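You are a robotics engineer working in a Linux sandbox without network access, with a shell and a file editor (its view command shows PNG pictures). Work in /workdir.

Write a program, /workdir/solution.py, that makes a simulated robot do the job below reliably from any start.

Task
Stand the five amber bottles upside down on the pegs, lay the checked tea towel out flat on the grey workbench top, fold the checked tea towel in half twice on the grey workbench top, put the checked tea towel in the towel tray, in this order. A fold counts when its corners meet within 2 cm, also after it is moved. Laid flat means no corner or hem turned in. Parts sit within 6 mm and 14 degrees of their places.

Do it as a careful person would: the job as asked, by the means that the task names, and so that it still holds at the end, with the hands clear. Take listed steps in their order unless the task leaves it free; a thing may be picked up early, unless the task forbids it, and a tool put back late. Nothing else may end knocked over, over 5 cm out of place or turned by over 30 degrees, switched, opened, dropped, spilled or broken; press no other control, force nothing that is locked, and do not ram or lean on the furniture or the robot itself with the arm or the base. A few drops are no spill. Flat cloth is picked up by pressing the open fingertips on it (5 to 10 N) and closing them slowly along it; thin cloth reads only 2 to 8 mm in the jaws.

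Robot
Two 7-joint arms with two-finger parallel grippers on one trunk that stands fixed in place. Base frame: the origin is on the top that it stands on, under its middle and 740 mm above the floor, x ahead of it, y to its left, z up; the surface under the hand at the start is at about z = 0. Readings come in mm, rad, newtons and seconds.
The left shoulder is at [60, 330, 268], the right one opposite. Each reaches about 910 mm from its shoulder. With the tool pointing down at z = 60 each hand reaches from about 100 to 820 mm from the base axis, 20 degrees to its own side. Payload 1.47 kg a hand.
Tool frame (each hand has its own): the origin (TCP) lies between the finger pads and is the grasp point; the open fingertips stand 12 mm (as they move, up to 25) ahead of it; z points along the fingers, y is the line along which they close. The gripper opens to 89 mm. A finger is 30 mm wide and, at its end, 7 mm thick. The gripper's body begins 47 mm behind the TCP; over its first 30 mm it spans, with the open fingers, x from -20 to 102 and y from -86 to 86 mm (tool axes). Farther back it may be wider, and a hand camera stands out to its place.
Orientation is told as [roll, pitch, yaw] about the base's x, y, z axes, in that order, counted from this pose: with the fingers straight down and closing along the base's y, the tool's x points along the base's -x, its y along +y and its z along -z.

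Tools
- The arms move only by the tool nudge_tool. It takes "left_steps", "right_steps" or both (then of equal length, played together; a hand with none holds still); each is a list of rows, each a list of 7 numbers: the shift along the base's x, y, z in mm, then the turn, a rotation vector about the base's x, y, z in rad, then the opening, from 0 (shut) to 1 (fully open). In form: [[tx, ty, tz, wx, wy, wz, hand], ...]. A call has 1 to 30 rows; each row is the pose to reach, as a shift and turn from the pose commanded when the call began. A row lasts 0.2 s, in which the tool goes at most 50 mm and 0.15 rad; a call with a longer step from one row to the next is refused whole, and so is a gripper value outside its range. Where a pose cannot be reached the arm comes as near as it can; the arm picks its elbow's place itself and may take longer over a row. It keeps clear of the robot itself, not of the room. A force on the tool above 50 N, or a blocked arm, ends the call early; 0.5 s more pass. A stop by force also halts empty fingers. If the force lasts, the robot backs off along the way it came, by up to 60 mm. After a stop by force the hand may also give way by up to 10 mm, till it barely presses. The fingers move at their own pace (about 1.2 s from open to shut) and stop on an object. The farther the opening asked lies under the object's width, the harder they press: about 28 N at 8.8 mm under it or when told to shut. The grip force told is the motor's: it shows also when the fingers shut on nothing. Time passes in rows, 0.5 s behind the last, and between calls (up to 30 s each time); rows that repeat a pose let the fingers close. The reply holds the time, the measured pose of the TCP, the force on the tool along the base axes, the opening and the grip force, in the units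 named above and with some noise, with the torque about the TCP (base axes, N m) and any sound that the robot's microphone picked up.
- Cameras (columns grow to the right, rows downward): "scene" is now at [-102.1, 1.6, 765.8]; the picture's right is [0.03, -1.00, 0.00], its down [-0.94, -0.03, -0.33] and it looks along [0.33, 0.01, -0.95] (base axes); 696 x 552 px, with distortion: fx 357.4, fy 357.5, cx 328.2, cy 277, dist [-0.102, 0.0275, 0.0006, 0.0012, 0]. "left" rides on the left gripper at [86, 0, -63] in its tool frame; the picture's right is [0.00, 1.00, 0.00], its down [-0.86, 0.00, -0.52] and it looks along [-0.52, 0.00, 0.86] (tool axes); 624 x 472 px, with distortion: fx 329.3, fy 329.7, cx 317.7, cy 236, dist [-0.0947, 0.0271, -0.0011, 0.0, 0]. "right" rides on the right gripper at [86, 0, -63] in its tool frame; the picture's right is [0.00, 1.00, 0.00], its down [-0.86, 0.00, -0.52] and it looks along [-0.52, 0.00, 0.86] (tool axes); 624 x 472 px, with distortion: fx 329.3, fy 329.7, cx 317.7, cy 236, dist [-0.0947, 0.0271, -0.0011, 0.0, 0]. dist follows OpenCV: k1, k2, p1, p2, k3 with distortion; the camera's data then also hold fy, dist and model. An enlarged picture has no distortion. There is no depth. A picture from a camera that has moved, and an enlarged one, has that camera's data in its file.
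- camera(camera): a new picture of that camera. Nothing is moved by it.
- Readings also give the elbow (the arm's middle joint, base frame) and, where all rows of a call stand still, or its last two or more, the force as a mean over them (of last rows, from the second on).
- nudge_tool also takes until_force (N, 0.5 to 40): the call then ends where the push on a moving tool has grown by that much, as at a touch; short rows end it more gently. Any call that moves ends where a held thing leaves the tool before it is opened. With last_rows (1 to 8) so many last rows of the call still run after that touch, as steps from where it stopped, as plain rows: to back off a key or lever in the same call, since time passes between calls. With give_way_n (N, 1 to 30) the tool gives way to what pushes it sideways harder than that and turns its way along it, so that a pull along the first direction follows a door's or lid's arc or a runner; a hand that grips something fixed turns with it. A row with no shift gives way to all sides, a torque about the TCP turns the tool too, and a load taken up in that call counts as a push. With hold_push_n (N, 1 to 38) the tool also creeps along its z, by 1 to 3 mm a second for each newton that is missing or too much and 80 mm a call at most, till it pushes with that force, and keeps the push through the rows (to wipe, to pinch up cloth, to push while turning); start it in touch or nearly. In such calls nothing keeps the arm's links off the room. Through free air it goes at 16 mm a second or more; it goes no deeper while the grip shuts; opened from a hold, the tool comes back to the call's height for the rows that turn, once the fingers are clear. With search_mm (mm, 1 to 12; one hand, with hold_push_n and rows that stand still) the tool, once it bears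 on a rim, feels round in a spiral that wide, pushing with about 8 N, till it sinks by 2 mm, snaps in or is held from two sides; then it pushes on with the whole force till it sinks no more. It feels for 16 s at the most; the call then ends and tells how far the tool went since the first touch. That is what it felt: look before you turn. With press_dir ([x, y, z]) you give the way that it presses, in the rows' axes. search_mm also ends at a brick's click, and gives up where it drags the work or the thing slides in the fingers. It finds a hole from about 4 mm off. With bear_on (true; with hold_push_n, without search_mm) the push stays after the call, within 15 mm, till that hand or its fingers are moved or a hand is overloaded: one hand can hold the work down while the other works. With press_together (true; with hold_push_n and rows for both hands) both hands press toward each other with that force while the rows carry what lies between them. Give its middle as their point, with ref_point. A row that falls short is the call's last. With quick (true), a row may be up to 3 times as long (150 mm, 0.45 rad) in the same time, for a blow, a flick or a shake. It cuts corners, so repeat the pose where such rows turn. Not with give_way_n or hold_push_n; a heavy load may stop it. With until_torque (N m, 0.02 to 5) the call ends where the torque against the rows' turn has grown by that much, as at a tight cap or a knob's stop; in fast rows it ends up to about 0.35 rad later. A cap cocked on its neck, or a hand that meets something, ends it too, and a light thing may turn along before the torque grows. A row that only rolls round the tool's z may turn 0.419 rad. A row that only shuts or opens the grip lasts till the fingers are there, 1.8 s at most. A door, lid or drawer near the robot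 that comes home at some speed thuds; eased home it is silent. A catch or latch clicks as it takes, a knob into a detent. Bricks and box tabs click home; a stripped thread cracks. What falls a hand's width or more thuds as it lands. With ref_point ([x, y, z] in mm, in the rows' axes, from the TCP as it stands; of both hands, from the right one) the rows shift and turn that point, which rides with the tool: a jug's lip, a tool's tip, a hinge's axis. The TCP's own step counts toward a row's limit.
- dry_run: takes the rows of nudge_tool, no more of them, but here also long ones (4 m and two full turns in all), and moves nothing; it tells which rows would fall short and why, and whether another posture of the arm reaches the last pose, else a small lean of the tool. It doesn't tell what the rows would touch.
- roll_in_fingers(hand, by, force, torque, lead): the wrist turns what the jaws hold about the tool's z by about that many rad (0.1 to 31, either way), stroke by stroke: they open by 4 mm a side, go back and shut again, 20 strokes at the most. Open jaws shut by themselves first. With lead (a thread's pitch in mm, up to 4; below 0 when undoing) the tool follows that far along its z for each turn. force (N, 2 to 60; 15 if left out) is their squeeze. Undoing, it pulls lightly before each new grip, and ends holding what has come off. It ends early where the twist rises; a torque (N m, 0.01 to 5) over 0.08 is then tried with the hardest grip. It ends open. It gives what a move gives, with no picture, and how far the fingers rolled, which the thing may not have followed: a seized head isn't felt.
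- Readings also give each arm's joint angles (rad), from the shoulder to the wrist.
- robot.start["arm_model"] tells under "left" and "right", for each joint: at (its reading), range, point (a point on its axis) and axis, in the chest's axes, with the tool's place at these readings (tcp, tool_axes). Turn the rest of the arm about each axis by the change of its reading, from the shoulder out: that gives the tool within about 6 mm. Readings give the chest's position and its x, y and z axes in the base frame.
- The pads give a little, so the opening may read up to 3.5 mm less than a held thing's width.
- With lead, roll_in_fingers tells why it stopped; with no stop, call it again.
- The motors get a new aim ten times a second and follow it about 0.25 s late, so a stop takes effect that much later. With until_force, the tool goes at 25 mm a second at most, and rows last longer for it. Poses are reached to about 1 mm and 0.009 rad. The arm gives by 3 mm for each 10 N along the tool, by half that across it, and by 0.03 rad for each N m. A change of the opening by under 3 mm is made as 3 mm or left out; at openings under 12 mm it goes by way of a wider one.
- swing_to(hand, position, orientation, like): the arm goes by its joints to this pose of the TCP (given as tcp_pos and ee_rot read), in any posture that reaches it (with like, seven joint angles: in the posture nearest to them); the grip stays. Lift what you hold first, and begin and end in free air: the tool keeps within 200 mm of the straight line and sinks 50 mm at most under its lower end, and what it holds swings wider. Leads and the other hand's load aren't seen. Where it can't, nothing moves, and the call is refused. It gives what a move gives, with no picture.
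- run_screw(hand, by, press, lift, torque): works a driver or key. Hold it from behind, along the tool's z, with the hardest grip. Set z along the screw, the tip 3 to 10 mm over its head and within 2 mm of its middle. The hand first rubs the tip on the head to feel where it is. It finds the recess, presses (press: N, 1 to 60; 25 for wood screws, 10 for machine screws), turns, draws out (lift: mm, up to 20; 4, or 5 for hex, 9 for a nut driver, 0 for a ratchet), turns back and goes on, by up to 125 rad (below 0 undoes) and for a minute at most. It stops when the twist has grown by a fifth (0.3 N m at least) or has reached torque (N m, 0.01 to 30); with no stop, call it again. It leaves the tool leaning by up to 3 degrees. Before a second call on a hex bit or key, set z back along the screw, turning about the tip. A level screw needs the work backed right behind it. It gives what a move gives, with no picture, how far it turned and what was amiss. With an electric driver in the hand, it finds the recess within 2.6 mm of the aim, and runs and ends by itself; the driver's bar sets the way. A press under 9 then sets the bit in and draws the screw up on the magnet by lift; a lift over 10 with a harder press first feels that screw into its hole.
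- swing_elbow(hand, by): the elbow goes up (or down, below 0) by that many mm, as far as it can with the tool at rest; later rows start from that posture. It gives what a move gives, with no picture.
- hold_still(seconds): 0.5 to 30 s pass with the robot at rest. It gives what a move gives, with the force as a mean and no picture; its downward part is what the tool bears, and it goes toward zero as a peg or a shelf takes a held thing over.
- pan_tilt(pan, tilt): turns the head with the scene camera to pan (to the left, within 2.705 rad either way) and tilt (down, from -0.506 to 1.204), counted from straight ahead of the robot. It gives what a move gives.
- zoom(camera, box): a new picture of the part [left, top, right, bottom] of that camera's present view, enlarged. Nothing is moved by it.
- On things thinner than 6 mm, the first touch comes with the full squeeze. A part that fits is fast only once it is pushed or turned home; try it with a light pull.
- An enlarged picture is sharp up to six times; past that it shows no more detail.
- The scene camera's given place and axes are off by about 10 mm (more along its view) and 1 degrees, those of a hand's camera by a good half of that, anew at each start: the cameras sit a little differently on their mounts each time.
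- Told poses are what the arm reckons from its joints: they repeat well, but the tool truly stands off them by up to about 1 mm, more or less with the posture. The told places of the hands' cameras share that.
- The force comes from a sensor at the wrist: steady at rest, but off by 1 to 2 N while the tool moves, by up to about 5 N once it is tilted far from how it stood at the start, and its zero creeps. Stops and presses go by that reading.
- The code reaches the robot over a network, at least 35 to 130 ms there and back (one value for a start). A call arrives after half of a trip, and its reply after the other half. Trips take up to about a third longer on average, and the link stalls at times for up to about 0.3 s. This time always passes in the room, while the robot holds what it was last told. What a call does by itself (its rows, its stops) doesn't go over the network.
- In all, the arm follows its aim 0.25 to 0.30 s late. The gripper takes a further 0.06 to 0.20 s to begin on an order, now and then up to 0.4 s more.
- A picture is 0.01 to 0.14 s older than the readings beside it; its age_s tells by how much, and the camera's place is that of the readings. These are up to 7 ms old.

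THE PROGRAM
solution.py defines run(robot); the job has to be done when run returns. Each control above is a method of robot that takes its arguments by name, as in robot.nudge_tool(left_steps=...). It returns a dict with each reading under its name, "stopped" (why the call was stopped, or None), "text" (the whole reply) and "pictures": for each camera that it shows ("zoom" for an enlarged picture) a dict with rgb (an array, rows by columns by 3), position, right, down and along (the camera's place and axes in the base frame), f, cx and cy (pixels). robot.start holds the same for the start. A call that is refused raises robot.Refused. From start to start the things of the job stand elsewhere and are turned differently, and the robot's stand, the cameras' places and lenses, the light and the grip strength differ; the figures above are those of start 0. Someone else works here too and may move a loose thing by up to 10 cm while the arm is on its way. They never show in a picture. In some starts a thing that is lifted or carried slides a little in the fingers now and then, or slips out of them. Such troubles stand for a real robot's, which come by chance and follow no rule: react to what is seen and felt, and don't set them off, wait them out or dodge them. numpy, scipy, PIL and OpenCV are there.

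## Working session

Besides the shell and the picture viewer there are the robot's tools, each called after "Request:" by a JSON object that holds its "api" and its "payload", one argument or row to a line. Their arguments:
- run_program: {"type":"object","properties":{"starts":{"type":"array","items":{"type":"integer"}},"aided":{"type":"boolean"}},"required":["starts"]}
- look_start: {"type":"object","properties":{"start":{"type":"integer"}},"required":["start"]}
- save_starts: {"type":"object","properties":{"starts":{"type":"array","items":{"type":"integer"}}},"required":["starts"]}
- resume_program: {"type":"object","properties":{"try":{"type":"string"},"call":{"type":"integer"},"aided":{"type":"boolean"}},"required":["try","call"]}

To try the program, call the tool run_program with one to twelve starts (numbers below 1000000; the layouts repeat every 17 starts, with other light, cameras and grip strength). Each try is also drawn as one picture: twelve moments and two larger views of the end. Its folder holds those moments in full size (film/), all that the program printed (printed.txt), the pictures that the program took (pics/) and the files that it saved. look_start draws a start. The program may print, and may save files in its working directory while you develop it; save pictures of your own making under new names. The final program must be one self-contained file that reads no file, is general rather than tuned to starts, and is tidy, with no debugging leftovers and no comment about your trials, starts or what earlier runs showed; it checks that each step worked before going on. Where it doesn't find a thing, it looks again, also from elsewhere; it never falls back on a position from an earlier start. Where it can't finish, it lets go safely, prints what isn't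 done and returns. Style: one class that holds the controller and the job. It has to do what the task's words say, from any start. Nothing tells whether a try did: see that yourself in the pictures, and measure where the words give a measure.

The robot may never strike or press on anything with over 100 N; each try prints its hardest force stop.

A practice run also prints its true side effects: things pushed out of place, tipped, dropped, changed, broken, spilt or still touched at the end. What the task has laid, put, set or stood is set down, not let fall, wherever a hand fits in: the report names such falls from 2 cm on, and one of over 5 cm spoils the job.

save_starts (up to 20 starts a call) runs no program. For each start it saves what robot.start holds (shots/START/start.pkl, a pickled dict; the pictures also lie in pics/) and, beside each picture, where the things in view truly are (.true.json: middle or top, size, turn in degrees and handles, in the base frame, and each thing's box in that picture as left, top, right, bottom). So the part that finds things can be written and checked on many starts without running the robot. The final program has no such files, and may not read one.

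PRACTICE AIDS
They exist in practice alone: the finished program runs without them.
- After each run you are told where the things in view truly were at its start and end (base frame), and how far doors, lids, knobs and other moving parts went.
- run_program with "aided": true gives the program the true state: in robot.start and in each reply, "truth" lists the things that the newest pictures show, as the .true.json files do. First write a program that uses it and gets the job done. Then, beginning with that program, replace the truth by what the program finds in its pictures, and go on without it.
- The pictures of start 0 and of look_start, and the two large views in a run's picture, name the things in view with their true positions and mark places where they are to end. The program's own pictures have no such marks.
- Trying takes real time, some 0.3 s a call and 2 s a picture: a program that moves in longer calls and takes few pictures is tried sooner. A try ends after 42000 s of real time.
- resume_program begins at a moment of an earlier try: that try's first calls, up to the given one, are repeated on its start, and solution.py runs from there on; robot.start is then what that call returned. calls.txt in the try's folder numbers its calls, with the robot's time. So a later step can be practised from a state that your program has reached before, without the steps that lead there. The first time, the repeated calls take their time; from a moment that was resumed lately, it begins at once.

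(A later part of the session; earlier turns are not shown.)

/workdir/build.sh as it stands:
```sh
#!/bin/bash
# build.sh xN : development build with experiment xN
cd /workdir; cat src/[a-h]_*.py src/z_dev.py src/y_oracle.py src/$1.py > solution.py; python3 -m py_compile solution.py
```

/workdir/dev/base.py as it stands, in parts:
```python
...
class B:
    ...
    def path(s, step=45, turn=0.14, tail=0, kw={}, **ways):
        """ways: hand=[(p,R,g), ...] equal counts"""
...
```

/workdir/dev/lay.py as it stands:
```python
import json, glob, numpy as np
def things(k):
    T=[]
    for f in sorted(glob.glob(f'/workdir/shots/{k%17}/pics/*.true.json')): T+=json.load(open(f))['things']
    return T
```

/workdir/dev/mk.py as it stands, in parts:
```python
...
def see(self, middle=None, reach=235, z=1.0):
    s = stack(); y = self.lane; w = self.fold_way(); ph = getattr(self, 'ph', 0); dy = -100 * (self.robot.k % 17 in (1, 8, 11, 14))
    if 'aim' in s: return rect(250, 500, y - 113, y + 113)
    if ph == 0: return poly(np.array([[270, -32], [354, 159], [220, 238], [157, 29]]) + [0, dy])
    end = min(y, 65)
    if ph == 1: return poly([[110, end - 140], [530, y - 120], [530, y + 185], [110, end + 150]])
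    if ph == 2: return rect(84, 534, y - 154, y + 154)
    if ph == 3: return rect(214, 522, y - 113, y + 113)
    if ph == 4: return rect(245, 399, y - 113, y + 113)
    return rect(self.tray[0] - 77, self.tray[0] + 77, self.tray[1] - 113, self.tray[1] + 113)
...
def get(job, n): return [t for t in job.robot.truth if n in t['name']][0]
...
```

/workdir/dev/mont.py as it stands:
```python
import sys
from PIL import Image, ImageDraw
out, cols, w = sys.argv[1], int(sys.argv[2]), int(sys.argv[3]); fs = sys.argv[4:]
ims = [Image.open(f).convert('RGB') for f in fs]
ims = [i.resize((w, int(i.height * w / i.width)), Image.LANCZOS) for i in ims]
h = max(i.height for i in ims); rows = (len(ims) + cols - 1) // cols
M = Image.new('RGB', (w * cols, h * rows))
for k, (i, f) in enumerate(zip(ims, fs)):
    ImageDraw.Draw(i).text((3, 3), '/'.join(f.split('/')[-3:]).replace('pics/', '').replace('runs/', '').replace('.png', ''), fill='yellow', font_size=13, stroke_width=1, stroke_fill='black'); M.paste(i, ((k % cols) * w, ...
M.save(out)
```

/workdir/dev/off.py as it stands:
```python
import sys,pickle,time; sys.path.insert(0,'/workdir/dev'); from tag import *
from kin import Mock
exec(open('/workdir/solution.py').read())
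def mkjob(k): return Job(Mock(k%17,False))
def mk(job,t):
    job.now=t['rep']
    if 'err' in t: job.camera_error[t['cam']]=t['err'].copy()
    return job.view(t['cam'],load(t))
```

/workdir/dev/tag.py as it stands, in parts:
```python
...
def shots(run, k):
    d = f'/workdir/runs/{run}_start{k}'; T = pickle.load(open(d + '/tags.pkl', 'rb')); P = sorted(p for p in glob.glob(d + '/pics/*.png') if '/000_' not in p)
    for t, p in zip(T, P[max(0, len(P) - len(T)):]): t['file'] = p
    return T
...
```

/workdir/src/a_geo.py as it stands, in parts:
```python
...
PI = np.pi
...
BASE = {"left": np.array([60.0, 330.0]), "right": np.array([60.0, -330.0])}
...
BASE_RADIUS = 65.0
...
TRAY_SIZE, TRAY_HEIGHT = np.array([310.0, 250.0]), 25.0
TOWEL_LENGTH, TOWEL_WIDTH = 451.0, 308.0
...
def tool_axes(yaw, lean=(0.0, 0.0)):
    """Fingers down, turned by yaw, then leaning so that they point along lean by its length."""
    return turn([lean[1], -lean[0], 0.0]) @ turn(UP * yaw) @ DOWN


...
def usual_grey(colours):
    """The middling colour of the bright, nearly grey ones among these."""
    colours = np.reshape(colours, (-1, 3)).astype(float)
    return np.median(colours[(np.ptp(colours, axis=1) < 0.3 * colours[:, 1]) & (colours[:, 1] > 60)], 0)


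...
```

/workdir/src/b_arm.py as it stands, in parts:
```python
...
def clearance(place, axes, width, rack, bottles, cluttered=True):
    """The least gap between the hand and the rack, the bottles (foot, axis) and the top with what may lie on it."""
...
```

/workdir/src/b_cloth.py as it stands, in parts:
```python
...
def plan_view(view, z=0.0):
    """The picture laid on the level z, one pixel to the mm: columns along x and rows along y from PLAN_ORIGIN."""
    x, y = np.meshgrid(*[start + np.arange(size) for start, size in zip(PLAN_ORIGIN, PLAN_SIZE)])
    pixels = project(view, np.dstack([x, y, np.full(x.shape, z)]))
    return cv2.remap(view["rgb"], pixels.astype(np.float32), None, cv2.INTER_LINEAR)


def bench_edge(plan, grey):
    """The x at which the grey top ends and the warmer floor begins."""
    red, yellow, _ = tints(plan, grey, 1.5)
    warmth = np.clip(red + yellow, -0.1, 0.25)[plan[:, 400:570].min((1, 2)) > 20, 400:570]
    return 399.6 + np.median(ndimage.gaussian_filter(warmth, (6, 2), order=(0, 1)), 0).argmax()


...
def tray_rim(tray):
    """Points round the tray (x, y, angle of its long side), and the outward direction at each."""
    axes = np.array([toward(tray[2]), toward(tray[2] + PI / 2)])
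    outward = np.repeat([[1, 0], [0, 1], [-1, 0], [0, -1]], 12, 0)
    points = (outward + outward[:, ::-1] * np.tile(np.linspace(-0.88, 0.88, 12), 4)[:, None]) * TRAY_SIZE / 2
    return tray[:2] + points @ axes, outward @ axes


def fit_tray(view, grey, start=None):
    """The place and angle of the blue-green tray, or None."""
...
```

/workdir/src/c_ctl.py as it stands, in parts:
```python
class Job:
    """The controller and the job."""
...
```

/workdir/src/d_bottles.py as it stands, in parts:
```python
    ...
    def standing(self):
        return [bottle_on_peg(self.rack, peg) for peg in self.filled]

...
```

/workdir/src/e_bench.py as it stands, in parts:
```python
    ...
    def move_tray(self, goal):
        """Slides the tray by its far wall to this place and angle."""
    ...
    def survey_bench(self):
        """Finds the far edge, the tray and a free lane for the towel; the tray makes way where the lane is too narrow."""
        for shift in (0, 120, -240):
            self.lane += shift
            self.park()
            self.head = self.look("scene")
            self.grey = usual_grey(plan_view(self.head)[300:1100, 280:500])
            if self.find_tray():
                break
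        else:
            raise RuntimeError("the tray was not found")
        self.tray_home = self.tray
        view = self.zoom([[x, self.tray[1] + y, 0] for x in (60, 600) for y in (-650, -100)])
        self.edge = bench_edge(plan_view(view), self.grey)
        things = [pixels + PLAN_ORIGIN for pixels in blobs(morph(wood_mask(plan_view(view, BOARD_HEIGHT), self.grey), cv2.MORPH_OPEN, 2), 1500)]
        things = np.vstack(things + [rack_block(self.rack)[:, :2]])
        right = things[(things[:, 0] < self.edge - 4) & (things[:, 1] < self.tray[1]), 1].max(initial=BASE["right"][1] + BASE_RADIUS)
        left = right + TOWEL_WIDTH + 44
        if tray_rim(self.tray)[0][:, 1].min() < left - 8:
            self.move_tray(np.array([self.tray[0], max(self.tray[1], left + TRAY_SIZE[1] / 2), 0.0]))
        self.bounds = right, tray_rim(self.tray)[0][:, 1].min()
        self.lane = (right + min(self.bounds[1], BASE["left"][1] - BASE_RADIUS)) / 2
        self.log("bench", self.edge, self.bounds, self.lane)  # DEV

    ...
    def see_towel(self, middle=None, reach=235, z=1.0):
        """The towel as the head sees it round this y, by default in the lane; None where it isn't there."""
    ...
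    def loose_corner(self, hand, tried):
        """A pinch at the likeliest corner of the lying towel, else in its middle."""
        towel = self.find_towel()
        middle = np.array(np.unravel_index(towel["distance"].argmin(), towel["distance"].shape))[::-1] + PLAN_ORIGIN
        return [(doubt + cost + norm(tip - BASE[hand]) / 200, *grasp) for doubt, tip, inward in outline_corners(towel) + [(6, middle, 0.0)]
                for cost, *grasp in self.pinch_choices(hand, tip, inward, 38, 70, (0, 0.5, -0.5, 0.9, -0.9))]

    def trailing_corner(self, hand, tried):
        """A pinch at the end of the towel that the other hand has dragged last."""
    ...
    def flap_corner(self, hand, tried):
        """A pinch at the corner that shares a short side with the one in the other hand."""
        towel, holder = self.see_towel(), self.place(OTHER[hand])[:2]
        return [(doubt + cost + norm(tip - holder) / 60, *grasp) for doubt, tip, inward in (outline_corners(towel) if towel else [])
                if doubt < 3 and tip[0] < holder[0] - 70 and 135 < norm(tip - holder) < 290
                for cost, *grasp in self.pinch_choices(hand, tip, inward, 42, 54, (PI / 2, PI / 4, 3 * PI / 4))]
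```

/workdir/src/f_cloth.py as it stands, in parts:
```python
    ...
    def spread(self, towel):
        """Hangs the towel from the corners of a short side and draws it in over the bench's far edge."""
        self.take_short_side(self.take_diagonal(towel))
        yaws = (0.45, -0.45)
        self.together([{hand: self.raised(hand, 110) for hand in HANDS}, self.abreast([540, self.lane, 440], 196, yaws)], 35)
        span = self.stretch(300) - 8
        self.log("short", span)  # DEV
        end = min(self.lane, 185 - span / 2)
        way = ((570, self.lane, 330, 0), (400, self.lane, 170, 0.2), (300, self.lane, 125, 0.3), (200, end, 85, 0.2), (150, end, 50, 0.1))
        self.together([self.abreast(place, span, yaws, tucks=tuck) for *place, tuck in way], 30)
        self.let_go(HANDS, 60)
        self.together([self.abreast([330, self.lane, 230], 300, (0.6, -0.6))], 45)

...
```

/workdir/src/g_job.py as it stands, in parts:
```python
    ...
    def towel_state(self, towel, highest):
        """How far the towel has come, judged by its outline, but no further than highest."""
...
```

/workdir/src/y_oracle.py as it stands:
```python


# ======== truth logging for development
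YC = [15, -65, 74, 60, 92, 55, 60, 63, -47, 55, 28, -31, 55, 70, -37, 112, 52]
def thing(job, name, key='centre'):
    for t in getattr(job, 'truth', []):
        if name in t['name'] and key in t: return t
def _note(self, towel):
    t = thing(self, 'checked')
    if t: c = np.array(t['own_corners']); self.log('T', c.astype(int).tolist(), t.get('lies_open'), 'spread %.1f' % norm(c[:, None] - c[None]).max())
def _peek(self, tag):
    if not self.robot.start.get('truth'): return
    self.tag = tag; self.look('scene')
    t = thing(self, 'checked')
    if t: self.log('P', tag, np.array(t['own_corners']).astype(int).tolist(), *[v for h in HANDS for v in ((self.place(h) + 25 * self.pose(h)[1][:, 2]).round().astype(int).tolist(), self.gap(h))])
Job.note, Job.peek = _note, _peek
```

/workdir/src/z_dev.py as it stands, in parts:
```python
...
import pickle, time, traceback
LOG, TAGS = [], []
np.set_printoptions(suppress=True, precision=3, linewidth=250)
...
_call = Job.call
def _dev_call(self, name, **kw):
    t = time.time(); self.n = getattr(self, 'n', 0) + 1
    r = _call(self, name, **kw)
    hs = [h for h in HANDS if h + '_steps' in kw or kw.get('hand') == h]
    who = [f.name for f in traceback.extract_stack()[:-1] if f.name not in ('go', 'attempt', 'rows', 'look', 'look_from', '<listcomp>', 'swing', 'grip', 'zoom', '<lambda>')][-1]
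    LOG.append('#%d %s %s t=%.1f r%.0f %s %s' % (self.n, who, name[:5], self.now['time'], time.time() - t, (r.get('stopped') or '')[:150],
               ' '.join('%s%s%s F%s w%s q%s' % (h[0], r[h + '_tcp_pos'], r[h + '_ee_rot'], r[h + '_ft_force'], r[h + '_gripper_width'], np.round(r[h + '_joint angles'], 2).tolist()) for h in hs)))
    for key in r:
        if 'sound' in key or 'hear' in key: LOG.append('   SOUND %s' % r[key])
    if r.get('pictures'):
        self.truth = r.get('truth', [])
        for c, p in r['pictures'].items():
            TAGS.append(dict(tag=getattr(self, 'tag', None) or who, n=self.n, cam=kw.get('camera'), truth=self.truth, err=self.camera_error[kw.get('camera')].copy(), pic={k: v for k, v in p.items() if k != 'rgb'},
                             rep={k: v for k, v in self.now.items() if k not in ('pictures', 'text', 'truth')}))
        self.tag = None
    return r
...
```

```bash
cd /workdir; sed -i 's/rect(250, 500, y - 113/rect(342, 500, y - 113/; s/rect(245, 399, y - 113/rect(340, 494, y - 113/' dev/mk.py; (python3 dev/mk.py q 0 1 2 3 4 5 6 7 8 > /tmp/m1.txt 2>&1 & python3 dev/mk.py q 9 10 11 12 13 14 15 16 > /tmp/m2.txt 2>&1; wait); cat /tmp/m1.txt /tmp/m2.txt | grep -v "pinch right\|pinch left\|diagonal" | cut -c1-170
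```

```text
== 0
   move tray [328. 337.  16.] [328. 337.   0.]
   bench 535.5 [-144.81  212.  ] 33.6
   move tray [328. 337.   0.] [328. 337.  16.]
calls 116 time 270
== 1
n experiment
  File "<string>", line 1133, in survey_bench
  File "/workdir/dev/mk.py", line 46, in fake_blobs
    t = get(JOB, 'board'); a = np.radians(t['yaw'])
  File "/workdir/dev/mk.py", line 30, in get
    def get(job, n): return [t for t in job.robot.truth if n in t['name']][0]
                            ~~~~~~~~~~~~~~~~~~~~~~~~~~~~~~~~~~~~~~~~~~~~~~^^^
IndexError: list index out of range

calls 7 time 12
== 2
   move tray [348. 373.   4.] [348. 388.   0.]
   bench 535.5 [-89.31 262.69] 86.69
66 fold_across pinch {'CLEAR right': 4} l[316, 219, 28] r[316, -45, 28]
67 fold_across pinch {'CLEAR right': 4} l[316, 219, 28] r[316, -45, 28]
86 fold_along fold_along {'CLEAR right': -10} l[352, 168, 42] r[352, -17, 44]
87 fold_along drop_hem {'CLEAR right': -10} l[341, 175, 155] r[342, -33, 154]
calls 108 time 254
== 3
   bench 535.5 [-115.55  271.64] 74.72
63 fold_across let_go {'FAST left': 4} l[236, -20, 111] r[499, -20, 111]
calls 100 time 240
== 4
   move tray [313. 382.  11.] [313. 432.   0.]
   bench 535.5 [-44.63 307.37] 110.19
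20 spread pinch {'CLEAR right': 9} r[287, 2, 23]
21 spread pinch {'CLEAR right': 9} r[287, 2, 23]
42 spread spread {'CLEAR right': -8} l[150, 185, 50] r[150, -51, 50]
43 spread let_go {'CLEAR right': 7} l[150, 185, 125] r[150, -51, 125]
58 spread_again spread_again {'CLEAR right': -1} l[109, 242, 51] r[109, -21, 51]
59 spread_again drop_hem {'CLEAR right': 8, 'ELBOW': -112} l[100, 242, 161] r[101, -21, 161]
60 spread_again spread_again {'ELBOW': -106} l[330, 260, 230] r[330, -40, 230]
69 fold_across fold_across {'GAP': (11, 'wrist', 'wrist')} l[236, 235, 262] r[500, 235, 262]
70 fold_across fold_across {'FAST left': 13, 'GAP': (11, 'wrist', 'wrist')} l[236, 15, 36] r[500, 15, 36]
71 fold_across let_go {'FAST left': 3} l[236, 15, 111] r[500, 15, 111]
90 fold_along park {'ELBOW': -109} l[341, 199, 205]
   move tray [313. 432.   0.] [313. 382.  11.]
calls 116 time 269
== 5
   bench 535.5 [-123.66  235.03] 55.69
calls 100 time 240
== 6
   move tray [311. 337.   9.] [311. 409.   0.]
   bench 535.5 [-68.04 283.96] 98.48
59 spread_again drop_hem {'ELBOW': -105} l[100, 230, 161] r[101, -33, 161]
69 fold_across fold_across {'GAP': (14, 'wrist', 'wrist')} l[236, 223, 263] r[500, 224, 262]
70 fold_across fold_across {'FAST left': 13} l[235, 4, 36] r[500, 4, 36]
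71 fold_across let_go {'FAST left': 3} l[235, 4, 111] r[500, 4, 111]
90 fold_along park {'ELBOW': -102} l[341, 187, 205]
   move tray [311. 409.   0.] [311. 337.   9.]
calls 116 time 270
== 7
   bench 535.5 [-113.42  241.03] 63.81
calls 100 time 240
== 8
   bench 535.5 [-241.81  149.59] -46.11
calls 100 time 240
== 9
   bench 535.5 [-150.49  288.32] 57.25
calls 100 time 241
== 10
   move tray [340. 331.  12.] [340. 356.   0.]
   bench 535.5 [-120.55  231.45] 55.45
   move tray [340. 356.   0.] [340. 331.  12.]
calls 116 time 267
== 11
   move tray [309. 267.   1.] [309. 276.   0.]
   bench 535.5 [-200.76  151.24] -24.76
calls 108 time 254
== 12
   bench 535.5 [-118.49  246.59] 64.05
calls 100 time 240
== 13
   bench 535.5 [-105.38  298.64] 79.81
63 fold_across let_go {'FAST left': 4} l[236, -15, 111] r[500, -15, 111]
calls 100 time 241
== 14
   bench 535.5 [-217.    143.79] -36.61
calls 100 time 240
== 15
   bench 535.5 [-41.49 308.32] 111.76
34 spread spread {'CLEAR right': 7} l[150, 185, 50] r[150, -51, 50]
50 spread_again spread_again {'CLEAR right': 10} l[109, 243, 51] r[109, -20, 51]
51 spread_again drop_hem {'ELBOW': -113} l[100, 244, 161] r[101, -20, 161]
52 spread_again spread_again {'ELBOW': -106} l[330, 262, 230] r[330, -38, 230]
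61 fold_across fold_across {'GAP': (10, 'wrist', 'wrist')} l[236, 237, 262] r[500, 237, 262]
62 fold_across fold_across {'FAST left': 13, 'GAP': (11, 'wrist', 'wrist')} l[236, 17, 36] r[500, 17, 36]
63 fold_across let_go {'FAST left': 3} l[236, 17, 111] r[500, 17, 111]
82 fold_along park {'ELBOW': -110} l[341, 200, 205]
calls 100 time 241
== 16
   move tray [328. 350. -11.] [328. 384.   0.]
   bench 535.5 [-92.74 259.26] 83.26
   move tray [328. 384.   0.] [328. 350. -11.]
calls 116 time 271
```

```bash
cd /workdir; python3 - <<'E'
import sys; sys.path.insert(0,'dev')
from lay import things
import numpy as np
for k in range(17):
    T=things(k); r=[t for t in T if 'rack' in t['name']][0]; b=[t for t in T if 'board' in t['name']]
    a=np.radians(r['yaw']); d=np.array([np.cos(a),np.sin(a)]); d*=np.sign(d[1]); 
    print(k, r['centre'], r['yaw'], r['tilt'], 'end peg', (r['centre'][:2]+104*d).round(), b and (b[0]['centre'], b[0]['yaw']))
E
python3 dev/mont.py /tmp/a.png 3 620 shots/4/pics/000_scene.png shots/15/pics/000_scene.png shots/2/pics/000_scene.png
```

```text
0 [277.0, -320.0, 52.0] -101.0 0 end peg [ 297. -218.] ([376.0, -292.0, 8.0], 91.0)
1 [242.0, -357.0, 49.0] -90.0 12 end peg [ 242. -253.] []
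2 [308.0, -229.0, 52.0] -98.0 0 end peg [ 322. -126.] ([357.0, -290.0, 8.0], 82.0)
3 [264.0, -240.0, 52.0] 164.0 0 end peg [ 164. -211.] ([385.0, -267.0, 8.0], 87.0)
4 [242.0, -185.0, 52.0] -79.0 0 end peg [222. -83.] ([316.0, -260.0, 8.0], 81.0)
5 [228.0, -278.0, 52.0] 76.0 0 end peg [ 253. -177.] ([339.0, -273.0, 8.0], 88.0)
6 [248.0, -208.0, 52.0] 81.0 0 end peg [ 264. -105.] ([355.0, -279.0, 8.0], 88.0)
7 [299.0, -253.0, 52.0] 112.0 0 end peg [ 260. -157.] ([361.0, -294.0, 8.0], 96.0)
8 [240.0, -384.0, 50.0] -96.0 11 end peg [ 251. -281.] ([377.0, -389.0, 8.0], 91.0)
9 [281.0, -339.0, 52.0] 104.0 0 end peg [ 256. -238.] ([374.0, -304.0, 8.0], 94.0)
10 [226.0, -207.0, 52.0] -173.0 0 end peg [ 329. -194.] ([349.0, -272.0, 8.0], 87.0)
11 [240.0, -349.0, 52.0] 56.0 0 end peg [ 298. -263.] ([360.0, -369.0, 8.0], 78.0)
12 [369.0, -359.0, 52.0] -86.0 0 end peg [ 362. -255.] ([383.0, -272.0, 8.0], 94.0)
13 [227.0, -244.0, 52.0] -95.0 0 end peg [ 236. -140.] ([320.0, -289.0, 8.0], 82.0)
14 [292.0, -387.0, 52.0] -103.0 0 end peg [ 315. -286.] ([363.0, -362.0, 8.0], 90.0)
15 [237.0, -182.0, 52.0] 78.0 0 end peg [259. -80.] ([350.0, -275.0, 8.0], 100.0)
16 [256.0, -252.0, 52.0] 101.0 0 end peg [ 236. -150.] ([355.0, -254.0, 8.0], 82.0)
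```

View /tmp/a.png

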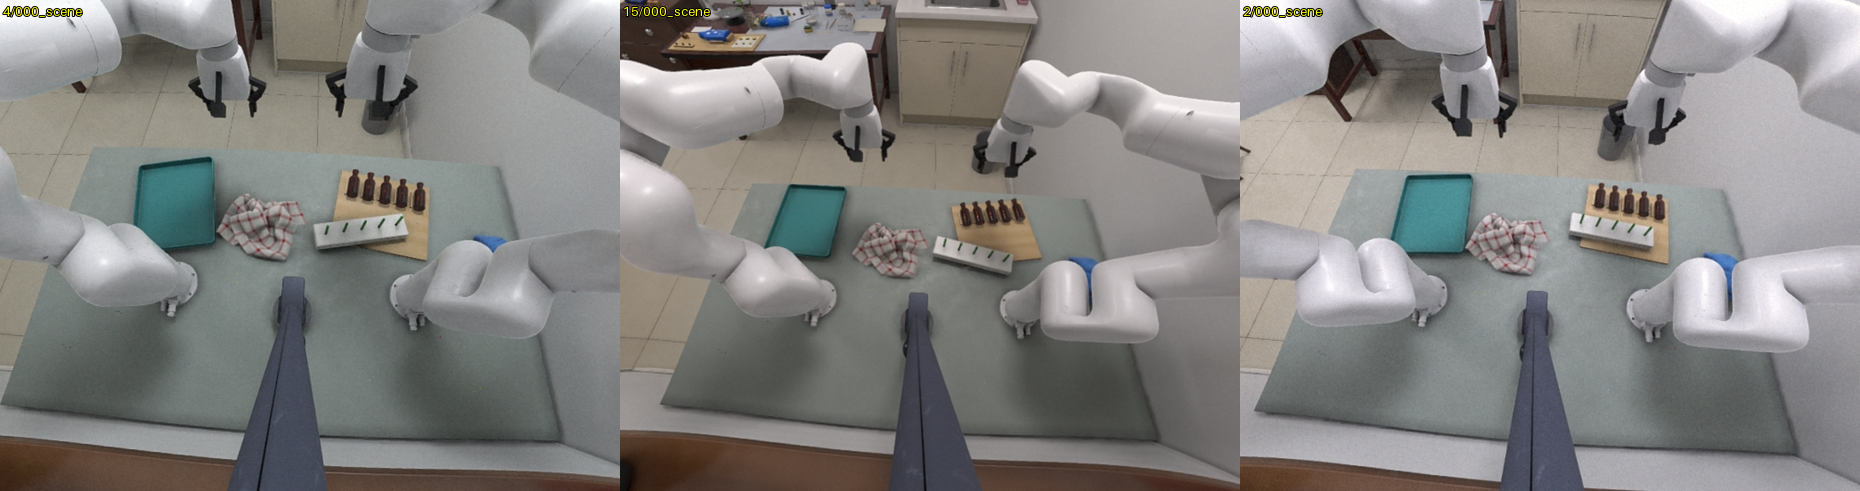

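```bash
cd /workdir; python3 - <<'E'
s=open('src/e_bench.py').read()
old=s[s.index("        left = right + TOWEL_WIDTH + 44\n"):s.index('        self.log("bench"')]
new='''        most = BASE["left"][1] - BASE_RADIUS - TOWEL_WIDTH / 2
        least = right + TOWEL_WIDTH / 2 + 16
        while clearance(np.array([335, least - 145, 25]), tool_axes(-PI / 2), 46, self.rack, self.standing(), False) < 6:
            least += 3
        left = min(least, most) + TOWEL_WIDTH / 2 + 16
        if tray_rim(self.tray)[0][:, 1].min() < left:
            self.move_tray(np.array([self.tray[0], max(self.tray[1], left + 14 + TRAY_SIZE[1] / 2), 0.0]))
        self.bounds = right, tray_rim(self.tray)[0][:, 1].min()
        self.lane = min(most, max(least, (right + min(self.bounds[1], most + TOWEL_WIDTH / 2)) / 2))
'''
s=s.replace(old,new); open('src/e_bench.py','w').write(s)
s=open('src/f_cloth.py').read()
s=s.replace("end = min(self.lane, 185 - span / 2)","end = min(self.lane, max(185 - span / 2, self.bounds[0] + 15 + span / 2))")
open('src/f_cloth.py','w').write(s)
s=open('dev/mk.py').read()
s=s.replace("t = get(JOB, 'board');","t = get(JOB, 'board') if JOB.robot.k != 1 else dict(centre=np.array([360, -372]), size=[290, 254], yaw=90);")
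open('dev/mk.py','w').write(s)
E
./build.sh x4; (python3 dev/mk.py q 0 1 2 3 4 5 6 7 8 > /tmp/m1.txt 2>&1 & python3 dev/mk.py q 9 10 11 12 13 14 15 16 > /tmp/m2.txt 2>&1; wait); cat /tmp/m1.txt /tmp/m2.txt | grep -v "pinch right\|pinch left\|diagonal\|^calls" | cut -c1-170
```

```text
== 0
   move tray [328. 337.  16.] [328. 337.   0.]
   bench 535.5 [-144.81  212.  ] 33.6
   move tray [328. 337.   0.] [328. 337.  16.]
== 1
   move tray [302. 237.  -8.] [302. 258.   0.]
   bench 535.5 [-221.  133.] -44.0
   move tray [302. 258.   0.] [302. 237.  -8.]
== 2
   move tray [348. 373.   4.] [348. 414.   0.]
   bench 535.5 [-89.31 288.69] 104.69
59 spread_again drop_hem {'ELBOW': -109} l[100, 236, 161] r[101, -27, 161]
60 spread_again spread_again {'ELBOW': -103} l[330, 255, 230] r[330, -45, 230]
69 fold_across fold_across {'GAP': (12, 'wrist', 'wrist')} l[236, 230, 263] r[500, 230, 262]
70 fold_across fold_across {'FAST left': 13, 'GAP': (13, 'wrist', 'wrist')} l[236, 10, 36] r[500, 10, 36]
71 fold_across let_go {'FAST left': 3} l[236, 10, 111] r[500, 10, 111]
86 fold_along fold_along {'CLEAR right': 7} l[352, 186, 42] r[352, 2, 44]
87 fold_along drop_hem {'CLEAR right': 6} l[341, 193, 155] r[342, -15, 154]
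90 fold_along park {'ELBOW': -106} l[341, 193, 205]
   move tray [348. 414.   0.] [348. 373.   4.]
== 3
   bench 535.5 [-115.55  271.64] 74.72
63 fold_across let_go {'FAST left': 4} l[236, -20, 111] r[499, -20, 111]
== 4
   move tray [313. 382.  11.] [313. 420.   0.]
   bench 535.5 [-44.63 295.  ] 111.0
20 spread pinch {'CLEAR right': 9} r[287, 2, 23]
21 spread pinch {'CLEAR right': 9} r[287, 2, 23]
42 spread spread {'CLEAR right': 8} l[150, 206, 50] r[150, -30, 50]
58 spread_again spread_again {'CLEAR right': -1} l[109, 242, 51] r[109, -20, 51]
59 spread_again drop_hem {'CLEAR right': 9, 'ELBOW': -113} l[100, 243, 161] r[101, -20, 161]
60 spread_again spread_again {'ELBOW': -106} l[330, 261, 230] r[330, -39, 230]
69 fold_across fold_across {'GAP': (11, 'wrist', 'wrist')} l[236, 236, 262] r[500, 236, 262]
70 fold_across fold_across {'FAST left': 13, 'GAP': (11, 'wrist', 'wrist')} l[236, 16, 36] r[500, 16, 36]
71 fold_across let_go {'FAST left': 3} l[236, 16, 111] r[500, 16, 111]
90 fold_along park {'ELBOW': -110} l[341, 200, 205]
   move tray [313. 420.   0.] [313. 382.  11.]
== 5
   bench 535.5 [-123.66  235.03] 55.69
== 6
   move tray [311. 337.   9.] [311. 411.   0.]
   bench 535.5 [-68.04 285.96] 101.96
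59 spread_again drop_hem {'ELBOW': -107} l[100, 234, 161] r[101, -30, 161]
60 spread_again spread_again {'ELBOW': -102} l[330, 252, 230] r[330, -48, 230]
69 fold_across fold_across {'GAP': (13, 'wrist', 'wrist')} l[236, 227, 263] r[500, 227, 262]
70 fold_across fold_across {'FAST left': 13, 'GAP': (14, 'wrist', 'wrist')} l[236, 7, 36] r[500, 7, 36]
71 fold_across let_go {'FAST left': 3} l[235, 7, 111] r[500, 7, 111]
90 fold_along park {'ELBOW': -104} l[341, 190, 205]
   move tray [311. 411.   0.] [311. 337.   9.]
== 7
   bench 535.5 [-113.42  241.03] 63.81
== 8
   bench 535.5 [-241.81  149.59] -46.11
== 9
   bench 535.5 [-150.49  288.32] 57.25
== 10
   move tray [340. 331.  12.] [340. 358.   0.]
   bench 535.5 [-120.55  233.45] 56.45
   move tray [340. 358.   0.] [340. 331.  12.]
== 11
   bench 535.5 [-200.76  139.64] -30.56
== 12
   bench 535.5 [-118.49  246.59] 64.05
== 13
   bench 535.5 [-105.38  298.64] 79.81
63 fold_across let_go {'FAST left': 4} l[236, -15, 111] r[500, -15, 111]
== 14
   bench 535.5 [-217.    143.79] -36.61
== 15
   bench 535.5 [-41.49 308.32] 111.0
50 spread_again spread_again {'CLEAR right': 9} l[109, 242, 51] r[109, -20, 51]
51 spread_again drop_hem {'ELBOW': -113} l[100, 243, 161] r[101, -20, 161]
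52 spread_again spread_again {'ELBOW': -106} l[330, 261, 230] r[330, -39, 230]
61 fold_across fold_across {'GAP': (11, 'wrist', 'wrist')} l[236, 236, 262] r[500, 236, 262]
62 fold_across fold_across {'FAST left': 13, 'GAP': (11, 'wrist', 'wrist')} l[236, 16, 36] r[500, 16, 36]
63 fold_across let_go {'FAST left': 3} l[236, 16, 111] r[500, 16, 111]
82 fold_along park {'ELBOW': -110} l[341, 200, 205]
== 16
   move tray [328. 350. -11.] [328. 386.   0.]
   bench 535.5 [-92.74 261.26] 84.26
   move tray [328. 386.   0.] [328. 350. -11.]
```

```bash
cd /workdir; cat > dev/vt.py <<'E'
exec(open('/workdir/dev/off.py').read())
from lay import things
Job.log=lambda s,*a: print('    ',*[np.round(x,1).tolist() if isinstance(x,np.ndarray) else x for x in a])
for k in map(int,sys.argv[2:]):
    j=mkjob(k); T=shots(sys.argv[1],k); print('==',k,[t['tag'] for t in T])
    v=mk(j,[t for t in T if t['tag'] in('scene','bench')][0]); j.head=v; j.grey=usual_grey(plan_view(v)[300:1100,280:500]); j.edge=bench_edge(plan_view(v),j.grey)
    t=[t for t in things(k) if 'rack' in t['name']][0]; j.rack=np.array([*t['centre'][:2],94,np.radians(t['yaw']),0,0]); j.filled=list(range(5))
    j.tray=fit_tray(v,j.grey); j.lane=YC[k%17]; j.bounds=(j.lane-170,j.lane+170); j.park=lambda *a:None
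    for t in T:
        j.zoom=lambda p:mk(j,t); j.truth=t['truth']; tag=t['tag']
        if tag in('heap','tip','laid'):
            j.now=t['rep']; t0=time.time(); c={'heap':lambda:j.loose_corner('right',[]),'tip':lambda:j.trailing_corner('left',[]),'laid':lambda:j.flap_corner('left',[])}[tag]()
            print(tag,len(c),c and min(c,key=lambda c:c[0]),round(time.time()-t0,1))
        if tag in('rough','flat','fold1','fold2','tray'):
            tw=j.see_towel(); print(tag, tw and j.towel_state(tw,5))
E
python3 dev/vt.py 020 9 13 5 3 2>&1 | cut -c1-200
```

```text
== 9 ['experiment', 'scene', 'heap', 'hover', 'tip', 'hover', 'laid', 'laid', 'hover', 'rough', 'above', 'above', 'scooped', 'scooped', 'gripped', 'gripped', 'hang', 'drawn', 'flat', 'hover', 'hover',
     T [[270, -32, 1], [325, 89, 2], [210, 199, 1], [190, 66, 1]] 0.27 spread 238.7
heap 67 (np.float64(2.617942230016789), array([303.565,   3.988]), np.float64(-0.32184238901888973), 70) 0.7
     T [[584, -106, 236], [368, -111, 7], [373, 151, 1], [489, -1, 18]] 0.31 spread 407.2
tip 6 (np.float64(0.10915887845384242), array([411.938, 131.667]), np.float64(0.7361370718205253), 54) 0.4
     T [[492, -56, 58], [293, 219, 1], [478, 383, 71], [287, 86, 1]] 0.48 spread 439.4
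laid 5 (np.float64(4.353848546991835), array([347.975,  87.903]), np.float64(0.05662403469357313), 54) 0.4
     T [[491, -62, 52], [292, 211, 1], [506, 399, 16], [281, 77, 1]] 0.55 spread 462.6
laid 5 (np.float64(4.621526845282895), array([342.165,  75.557]), np.float64(-0.007010360735420829), 54) 0.4
     T [[141, -85, 1], [552, -55, 2], [519, 255, 9], [103, 188, 1]] 0.94 spread 510.5
     state 5 [[130, -106], [582, -57], [548, 261], [115, 200]] [454.9, 319.9, 437.4, 306.0] [26.899999618530273, 1.2000000476837158, 1.5, 15.300000190734863]
rough 1
     T [[534, -133, 2], [78, -105, 1], [97, 208, 1], [552, 178, 0]] 1.0 spread 554.3
     state 5 [[102, -106], [562, -139], [578, 180], [114, 208]] [461.2, 319.5, 464.9, 314.3] [-0.30000001192092896, 3.5, 1.899999976158142, 2.200000047683716]
flat 2
     T [[522, 161, 4], [518, 153, 2], [204, 147, 4], [208, 159, 3]] 0.5 spread 318.3
     state 5 [[230, -68], [553, -66], [549, 164], [222, 161]] [322.5, 229.9, 327.0, 229.2] [3.0999999046325684, -0.5, 2.299999952316284, 6.099999904632568]
fold1 0
     T [[335, 161, 2], [349, 155, 6], [338, 151, 1], [343, 162, 2]] 0.27 spread 15.7
     state 5 [[356, -66], [522, -70], [526, 163], [356, 163]] [165.4, 232.8, 169.5, 229.2] [7.199999809265137, 1.5, 5.400000095367432, 2.799999952316284]
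fold2 0
     T [[305, 528, 6], [325, 528, 10], [315, 519, 5], [307, 526, 5]] 0.27 spread 20.4
     state 5 [[311, 291], [470, 296], [470, 527], [300, 521]] [158.6, 231.2, 170.8, 230.4] [-2.799999952316284, 0.0, 9.5, 2.5]
tray 0
     T [[305, 528, 6], [325, 528, 10], [315, 519, 5], [307, 526, 5]] 0.27 spread 20.4
     state 5 [[338, 307], [508, 313], [495, 540], [328, 533]] [170.9, 226.9, 167.4, 226.5] [4.400000095367432, 4.0, 1.2999999523162842, 2.299999952316284]
tray 0
== 13 ['experiment', 'scene', 'heap', 'hover', 'tip', 'hover', 'laid', 'laid', 'hover', 'rough', 'above', 'above', 'scooped', 'scooped', 'gripped', 'gripped', 'hang', 'drawn', 'flat', 'hover', 'hover'
     T [[270, -32, 1], [325, 89, 2], [210, 199, 1], [190, 66, 1]] 0.27 spread 238.7
heap 67 (np.float64(2.878029512571411), array([296.323,  17.546]), np.float64(-0.3198899615909572), 70) 0.7
     T [[589, -94, 234], [392, -13, 1], [393, 186, 1], [478, -47, 9]] 0.26 spread 413.6
tip 6 (np.float64(0.1303252989957995), array([424.255, 185.311]), np.float64(0.6655823366806686), 54) 0.4
     T [[497, -54, 50], [348, 261, 1], [476, 402, 71], [285, 102, 1]] 0.46 spread 457.0
laid 5 (np.float64(4.856474720647862), array([337.167, 120.777]), np.float64(0.07724302280909923), 54) 0.5
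     T [[497, -55, 50], [333, 247, 1], [532, 426, 5], [279, 98, 1]] 0.55 spread 484.4
laid 5 (np.float64(5.075956146418962), array([331.355, 117.526]), np.float64(0.08136917325653426), 54) 0.5
     T [[154, -52, 3], [539, -70, 6], [555, 240, -7], [124, 141, 1]] 0.88 spread 496.2
     state 5 [[147, -47], [571, -55], [566, 287], [109, 204]] [423.9, 341.8, 464.2, 253.9] [0.699999988079071, 5.0, 19.799999237060547, 5.900000095367432]
rough 1
     T [[515, -51, 6], [94, -82, 1], [68, 227, 2], [443, 224, 1]] 0.89 spread 526.4
     state 5 [[106, -73], [545, -39], [480, 277], [76, 243]] [440.5, 323.4, 406.2, 317.4] [1.7000000476837158, 9.899999618530273, 8.399999618530273, 1.7999999523162842]
flat 1
     T [[529, 175, 5], [521, 164, 2], [208, 161, 8], [218, 169, 18]] 0.51 spread 321.3
     state 5 [[225, -38], [550, -33], [550, 201], [216, 192]] [324.9, 233.6, 334.2, 230.5] [3.0, -0.6000000238418579, 4.199999809265137, 15.100000381469727]
fold1 0
     T [[337, 169, 8], [355, 163, 10], [339, 162, 7], [350, 173, 9]] 0.27 spread 19.1
     state 5 [[348, -41], [512, -46], [528, 189], [350, 194]] [164.6, 235.3, 178.2, 235.2] [6.0, 5.0, 5.199999809265137, 7.400000095367432]
fold2 0
     T [[307, 541, 7], [327, 537, 11], [318, 536, 5], [314, 544, 8]] 0.27 spread 20.8
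     state 5 [[309, 312], [460, 310], [469, 532], [309, 535]] [151.0, 221.4, 160.3, 222.8] [-1.100000023841858, 0.800000011920929, 7.199999809265137, 3.299999952316284]
tray 0
     T [[307, 541, 7], [327, 537, 11], [318, 536, 5], [314, 544, 8]] 0.27 spread 20.8
     state 5 [[317, 337], [481, 343], [491, 571], [318, 573]] [163.8, 228.3, 173.6, 236.1] [7.800000190734863, 2.299999952316284, -0.4000000059604645, 2.5999999046325684]
tray 0
== 5 ['experiment', 'scene', 'heap', 'hover', 'tip', 'hover', 'laid', 'laid', 'laid', 'laid']
     T [[270, -32, 1], [325, 89, 2], [210, 199, 1], [190, 66, 1]] 0.27 spread 238.7
heap 59 (np.float64(2.7468517164687865), array([289.242,   8.215]), np.float64(-0.37478372106869173), 70) 0.8
     T [[579, -103, 249], [413, 3, 1], [378, 116, 10], [538, -90, 96]] 0.22 spread 381.4
tip 6 (np.float64(0.040733266783046715), array([410.387, 106.068]), np.float64(0.9642224440565111), 54) 0.5
     T [[482, -54, 63], [300, 241, 24], [476, 369, 84], [338, 34, 1]] 0.4 spread 423.6
laid 5 (np.float64(3.601006574427877), array([383.949,  42.815]), np.float64(0.1156630679556725), 54) 0.5
     T [[483, -52, 63], [298, 243, 25], [475, 369, 83], [336, 34, 1]] 0.41 spread 421.6
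laid 5 (np.float64(3.6118936294733857), array([382.027,  43.232]), np.float64(0.1117026029292627), 54) 0.5
     T [[481, -54, 63], [298, 245, 26], [475, 369, 83], [336, 35, 1]] 0.4 spread 423.5
laid 5 (np.float64(3.4382393456319003), array([381.49 ,  42.486]), np.float64(0.07122999322910295), 54) 0.5
     T [[481, -54, 63], [301, 240, 18], [473, 377, 6], [333, 29, 1]] 0.41 spread 434.8
laid 5 (np.float64(3.8254739850156545), array([378.252,  34.086]), np.float64(0.06685025576104064), 54) 0.4
== 3 ['experiment', 'scene', 'heap', 'hover', 'tip', 'hover', 'laid', 'laid', 'laid', 'laid']
     T [[270, -32, 1], [325, 89, 2], [210, 199, 1], [190, 66, 1]] 0.27 spread 238.7
heap 67 (np.float64(2.593758184781779), array([290.093, -10.271]), np.float64(-0.3635024507358635), 70) 0.5
     T [[579, -93, 248], [460, 32, 1], [365, 67, 3], [519, -78, 94]] 0.19 spread 362.5
tip 6 (np.float64(0.0037131582007649652), array([390.362,  21.832]), np.float64(1.0876228059974502), 54) 0.3
     T [[482, -51, 64], [320, 245, 1], [471, 378, 67], [329, 4, 1]] 0.37 spread 429.2
laid 6 (np.float64(3.4738711490428336), array([374.369,   0.672]), np.float64(0.2503419803739537), 54) 0.3
     T [[480, -51, 63], [318, 246, 1], [471, 378, 68], [328, 4, 1]] 0.37 spread 429.1
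laid 6 (np.float64(3.373667243368073), array([373.784,  -2.796]), np.float64(0.20772138884932567), 54) 0.4
     T [[481, -50, 63], [319, 246, 1], [472, 377, 68], [329, 4, 1]] 0.37 spread 427.1
laid 6 (np.float64(3.2191832602184824), array([374.799,  -1.203]), np.float64(0.21713009489096669), 54) 0.4
     T [[481, -50, 63], [322, 241, 1], [454, 371, 5], [326, -4, 1]] 0.38 spread 425.8
laid 6 (np.float64(3.389848526586391), array([372.4  , -10.555]), np.float64(0.19612124127749464), 54) 0.4
```

```bash
cd /workdir; python3 - <<'E'
s=open('src/z_dev.py').read()
s=s.replace("LOG, TAGS = [], []","LOG, TAGS, BEGAN, MINUTES = [], [], time.time(), 100")
s=s.replace("    r = _call(self, name, **kw)\n","    if t - BEGAN > 60 * MINUTES: raise TimeoutError('dev limit')\n    r = _call(self, name, **kw)\n")
open('src/z_dev.py','w').write(s)
E
./build.sh x4; python3 dev/mk.py q 9
```

```text
== 9
   bench 535.5 [-150.49  288.32] 57.25
   pinch right [287.24   1.87] -0.47 70
   pinch left [310.58 111.36] 0.91 54
   diagonal 439.9
   pinch left [336.15  80.66] 0.2 54
calls 100 time 241
```

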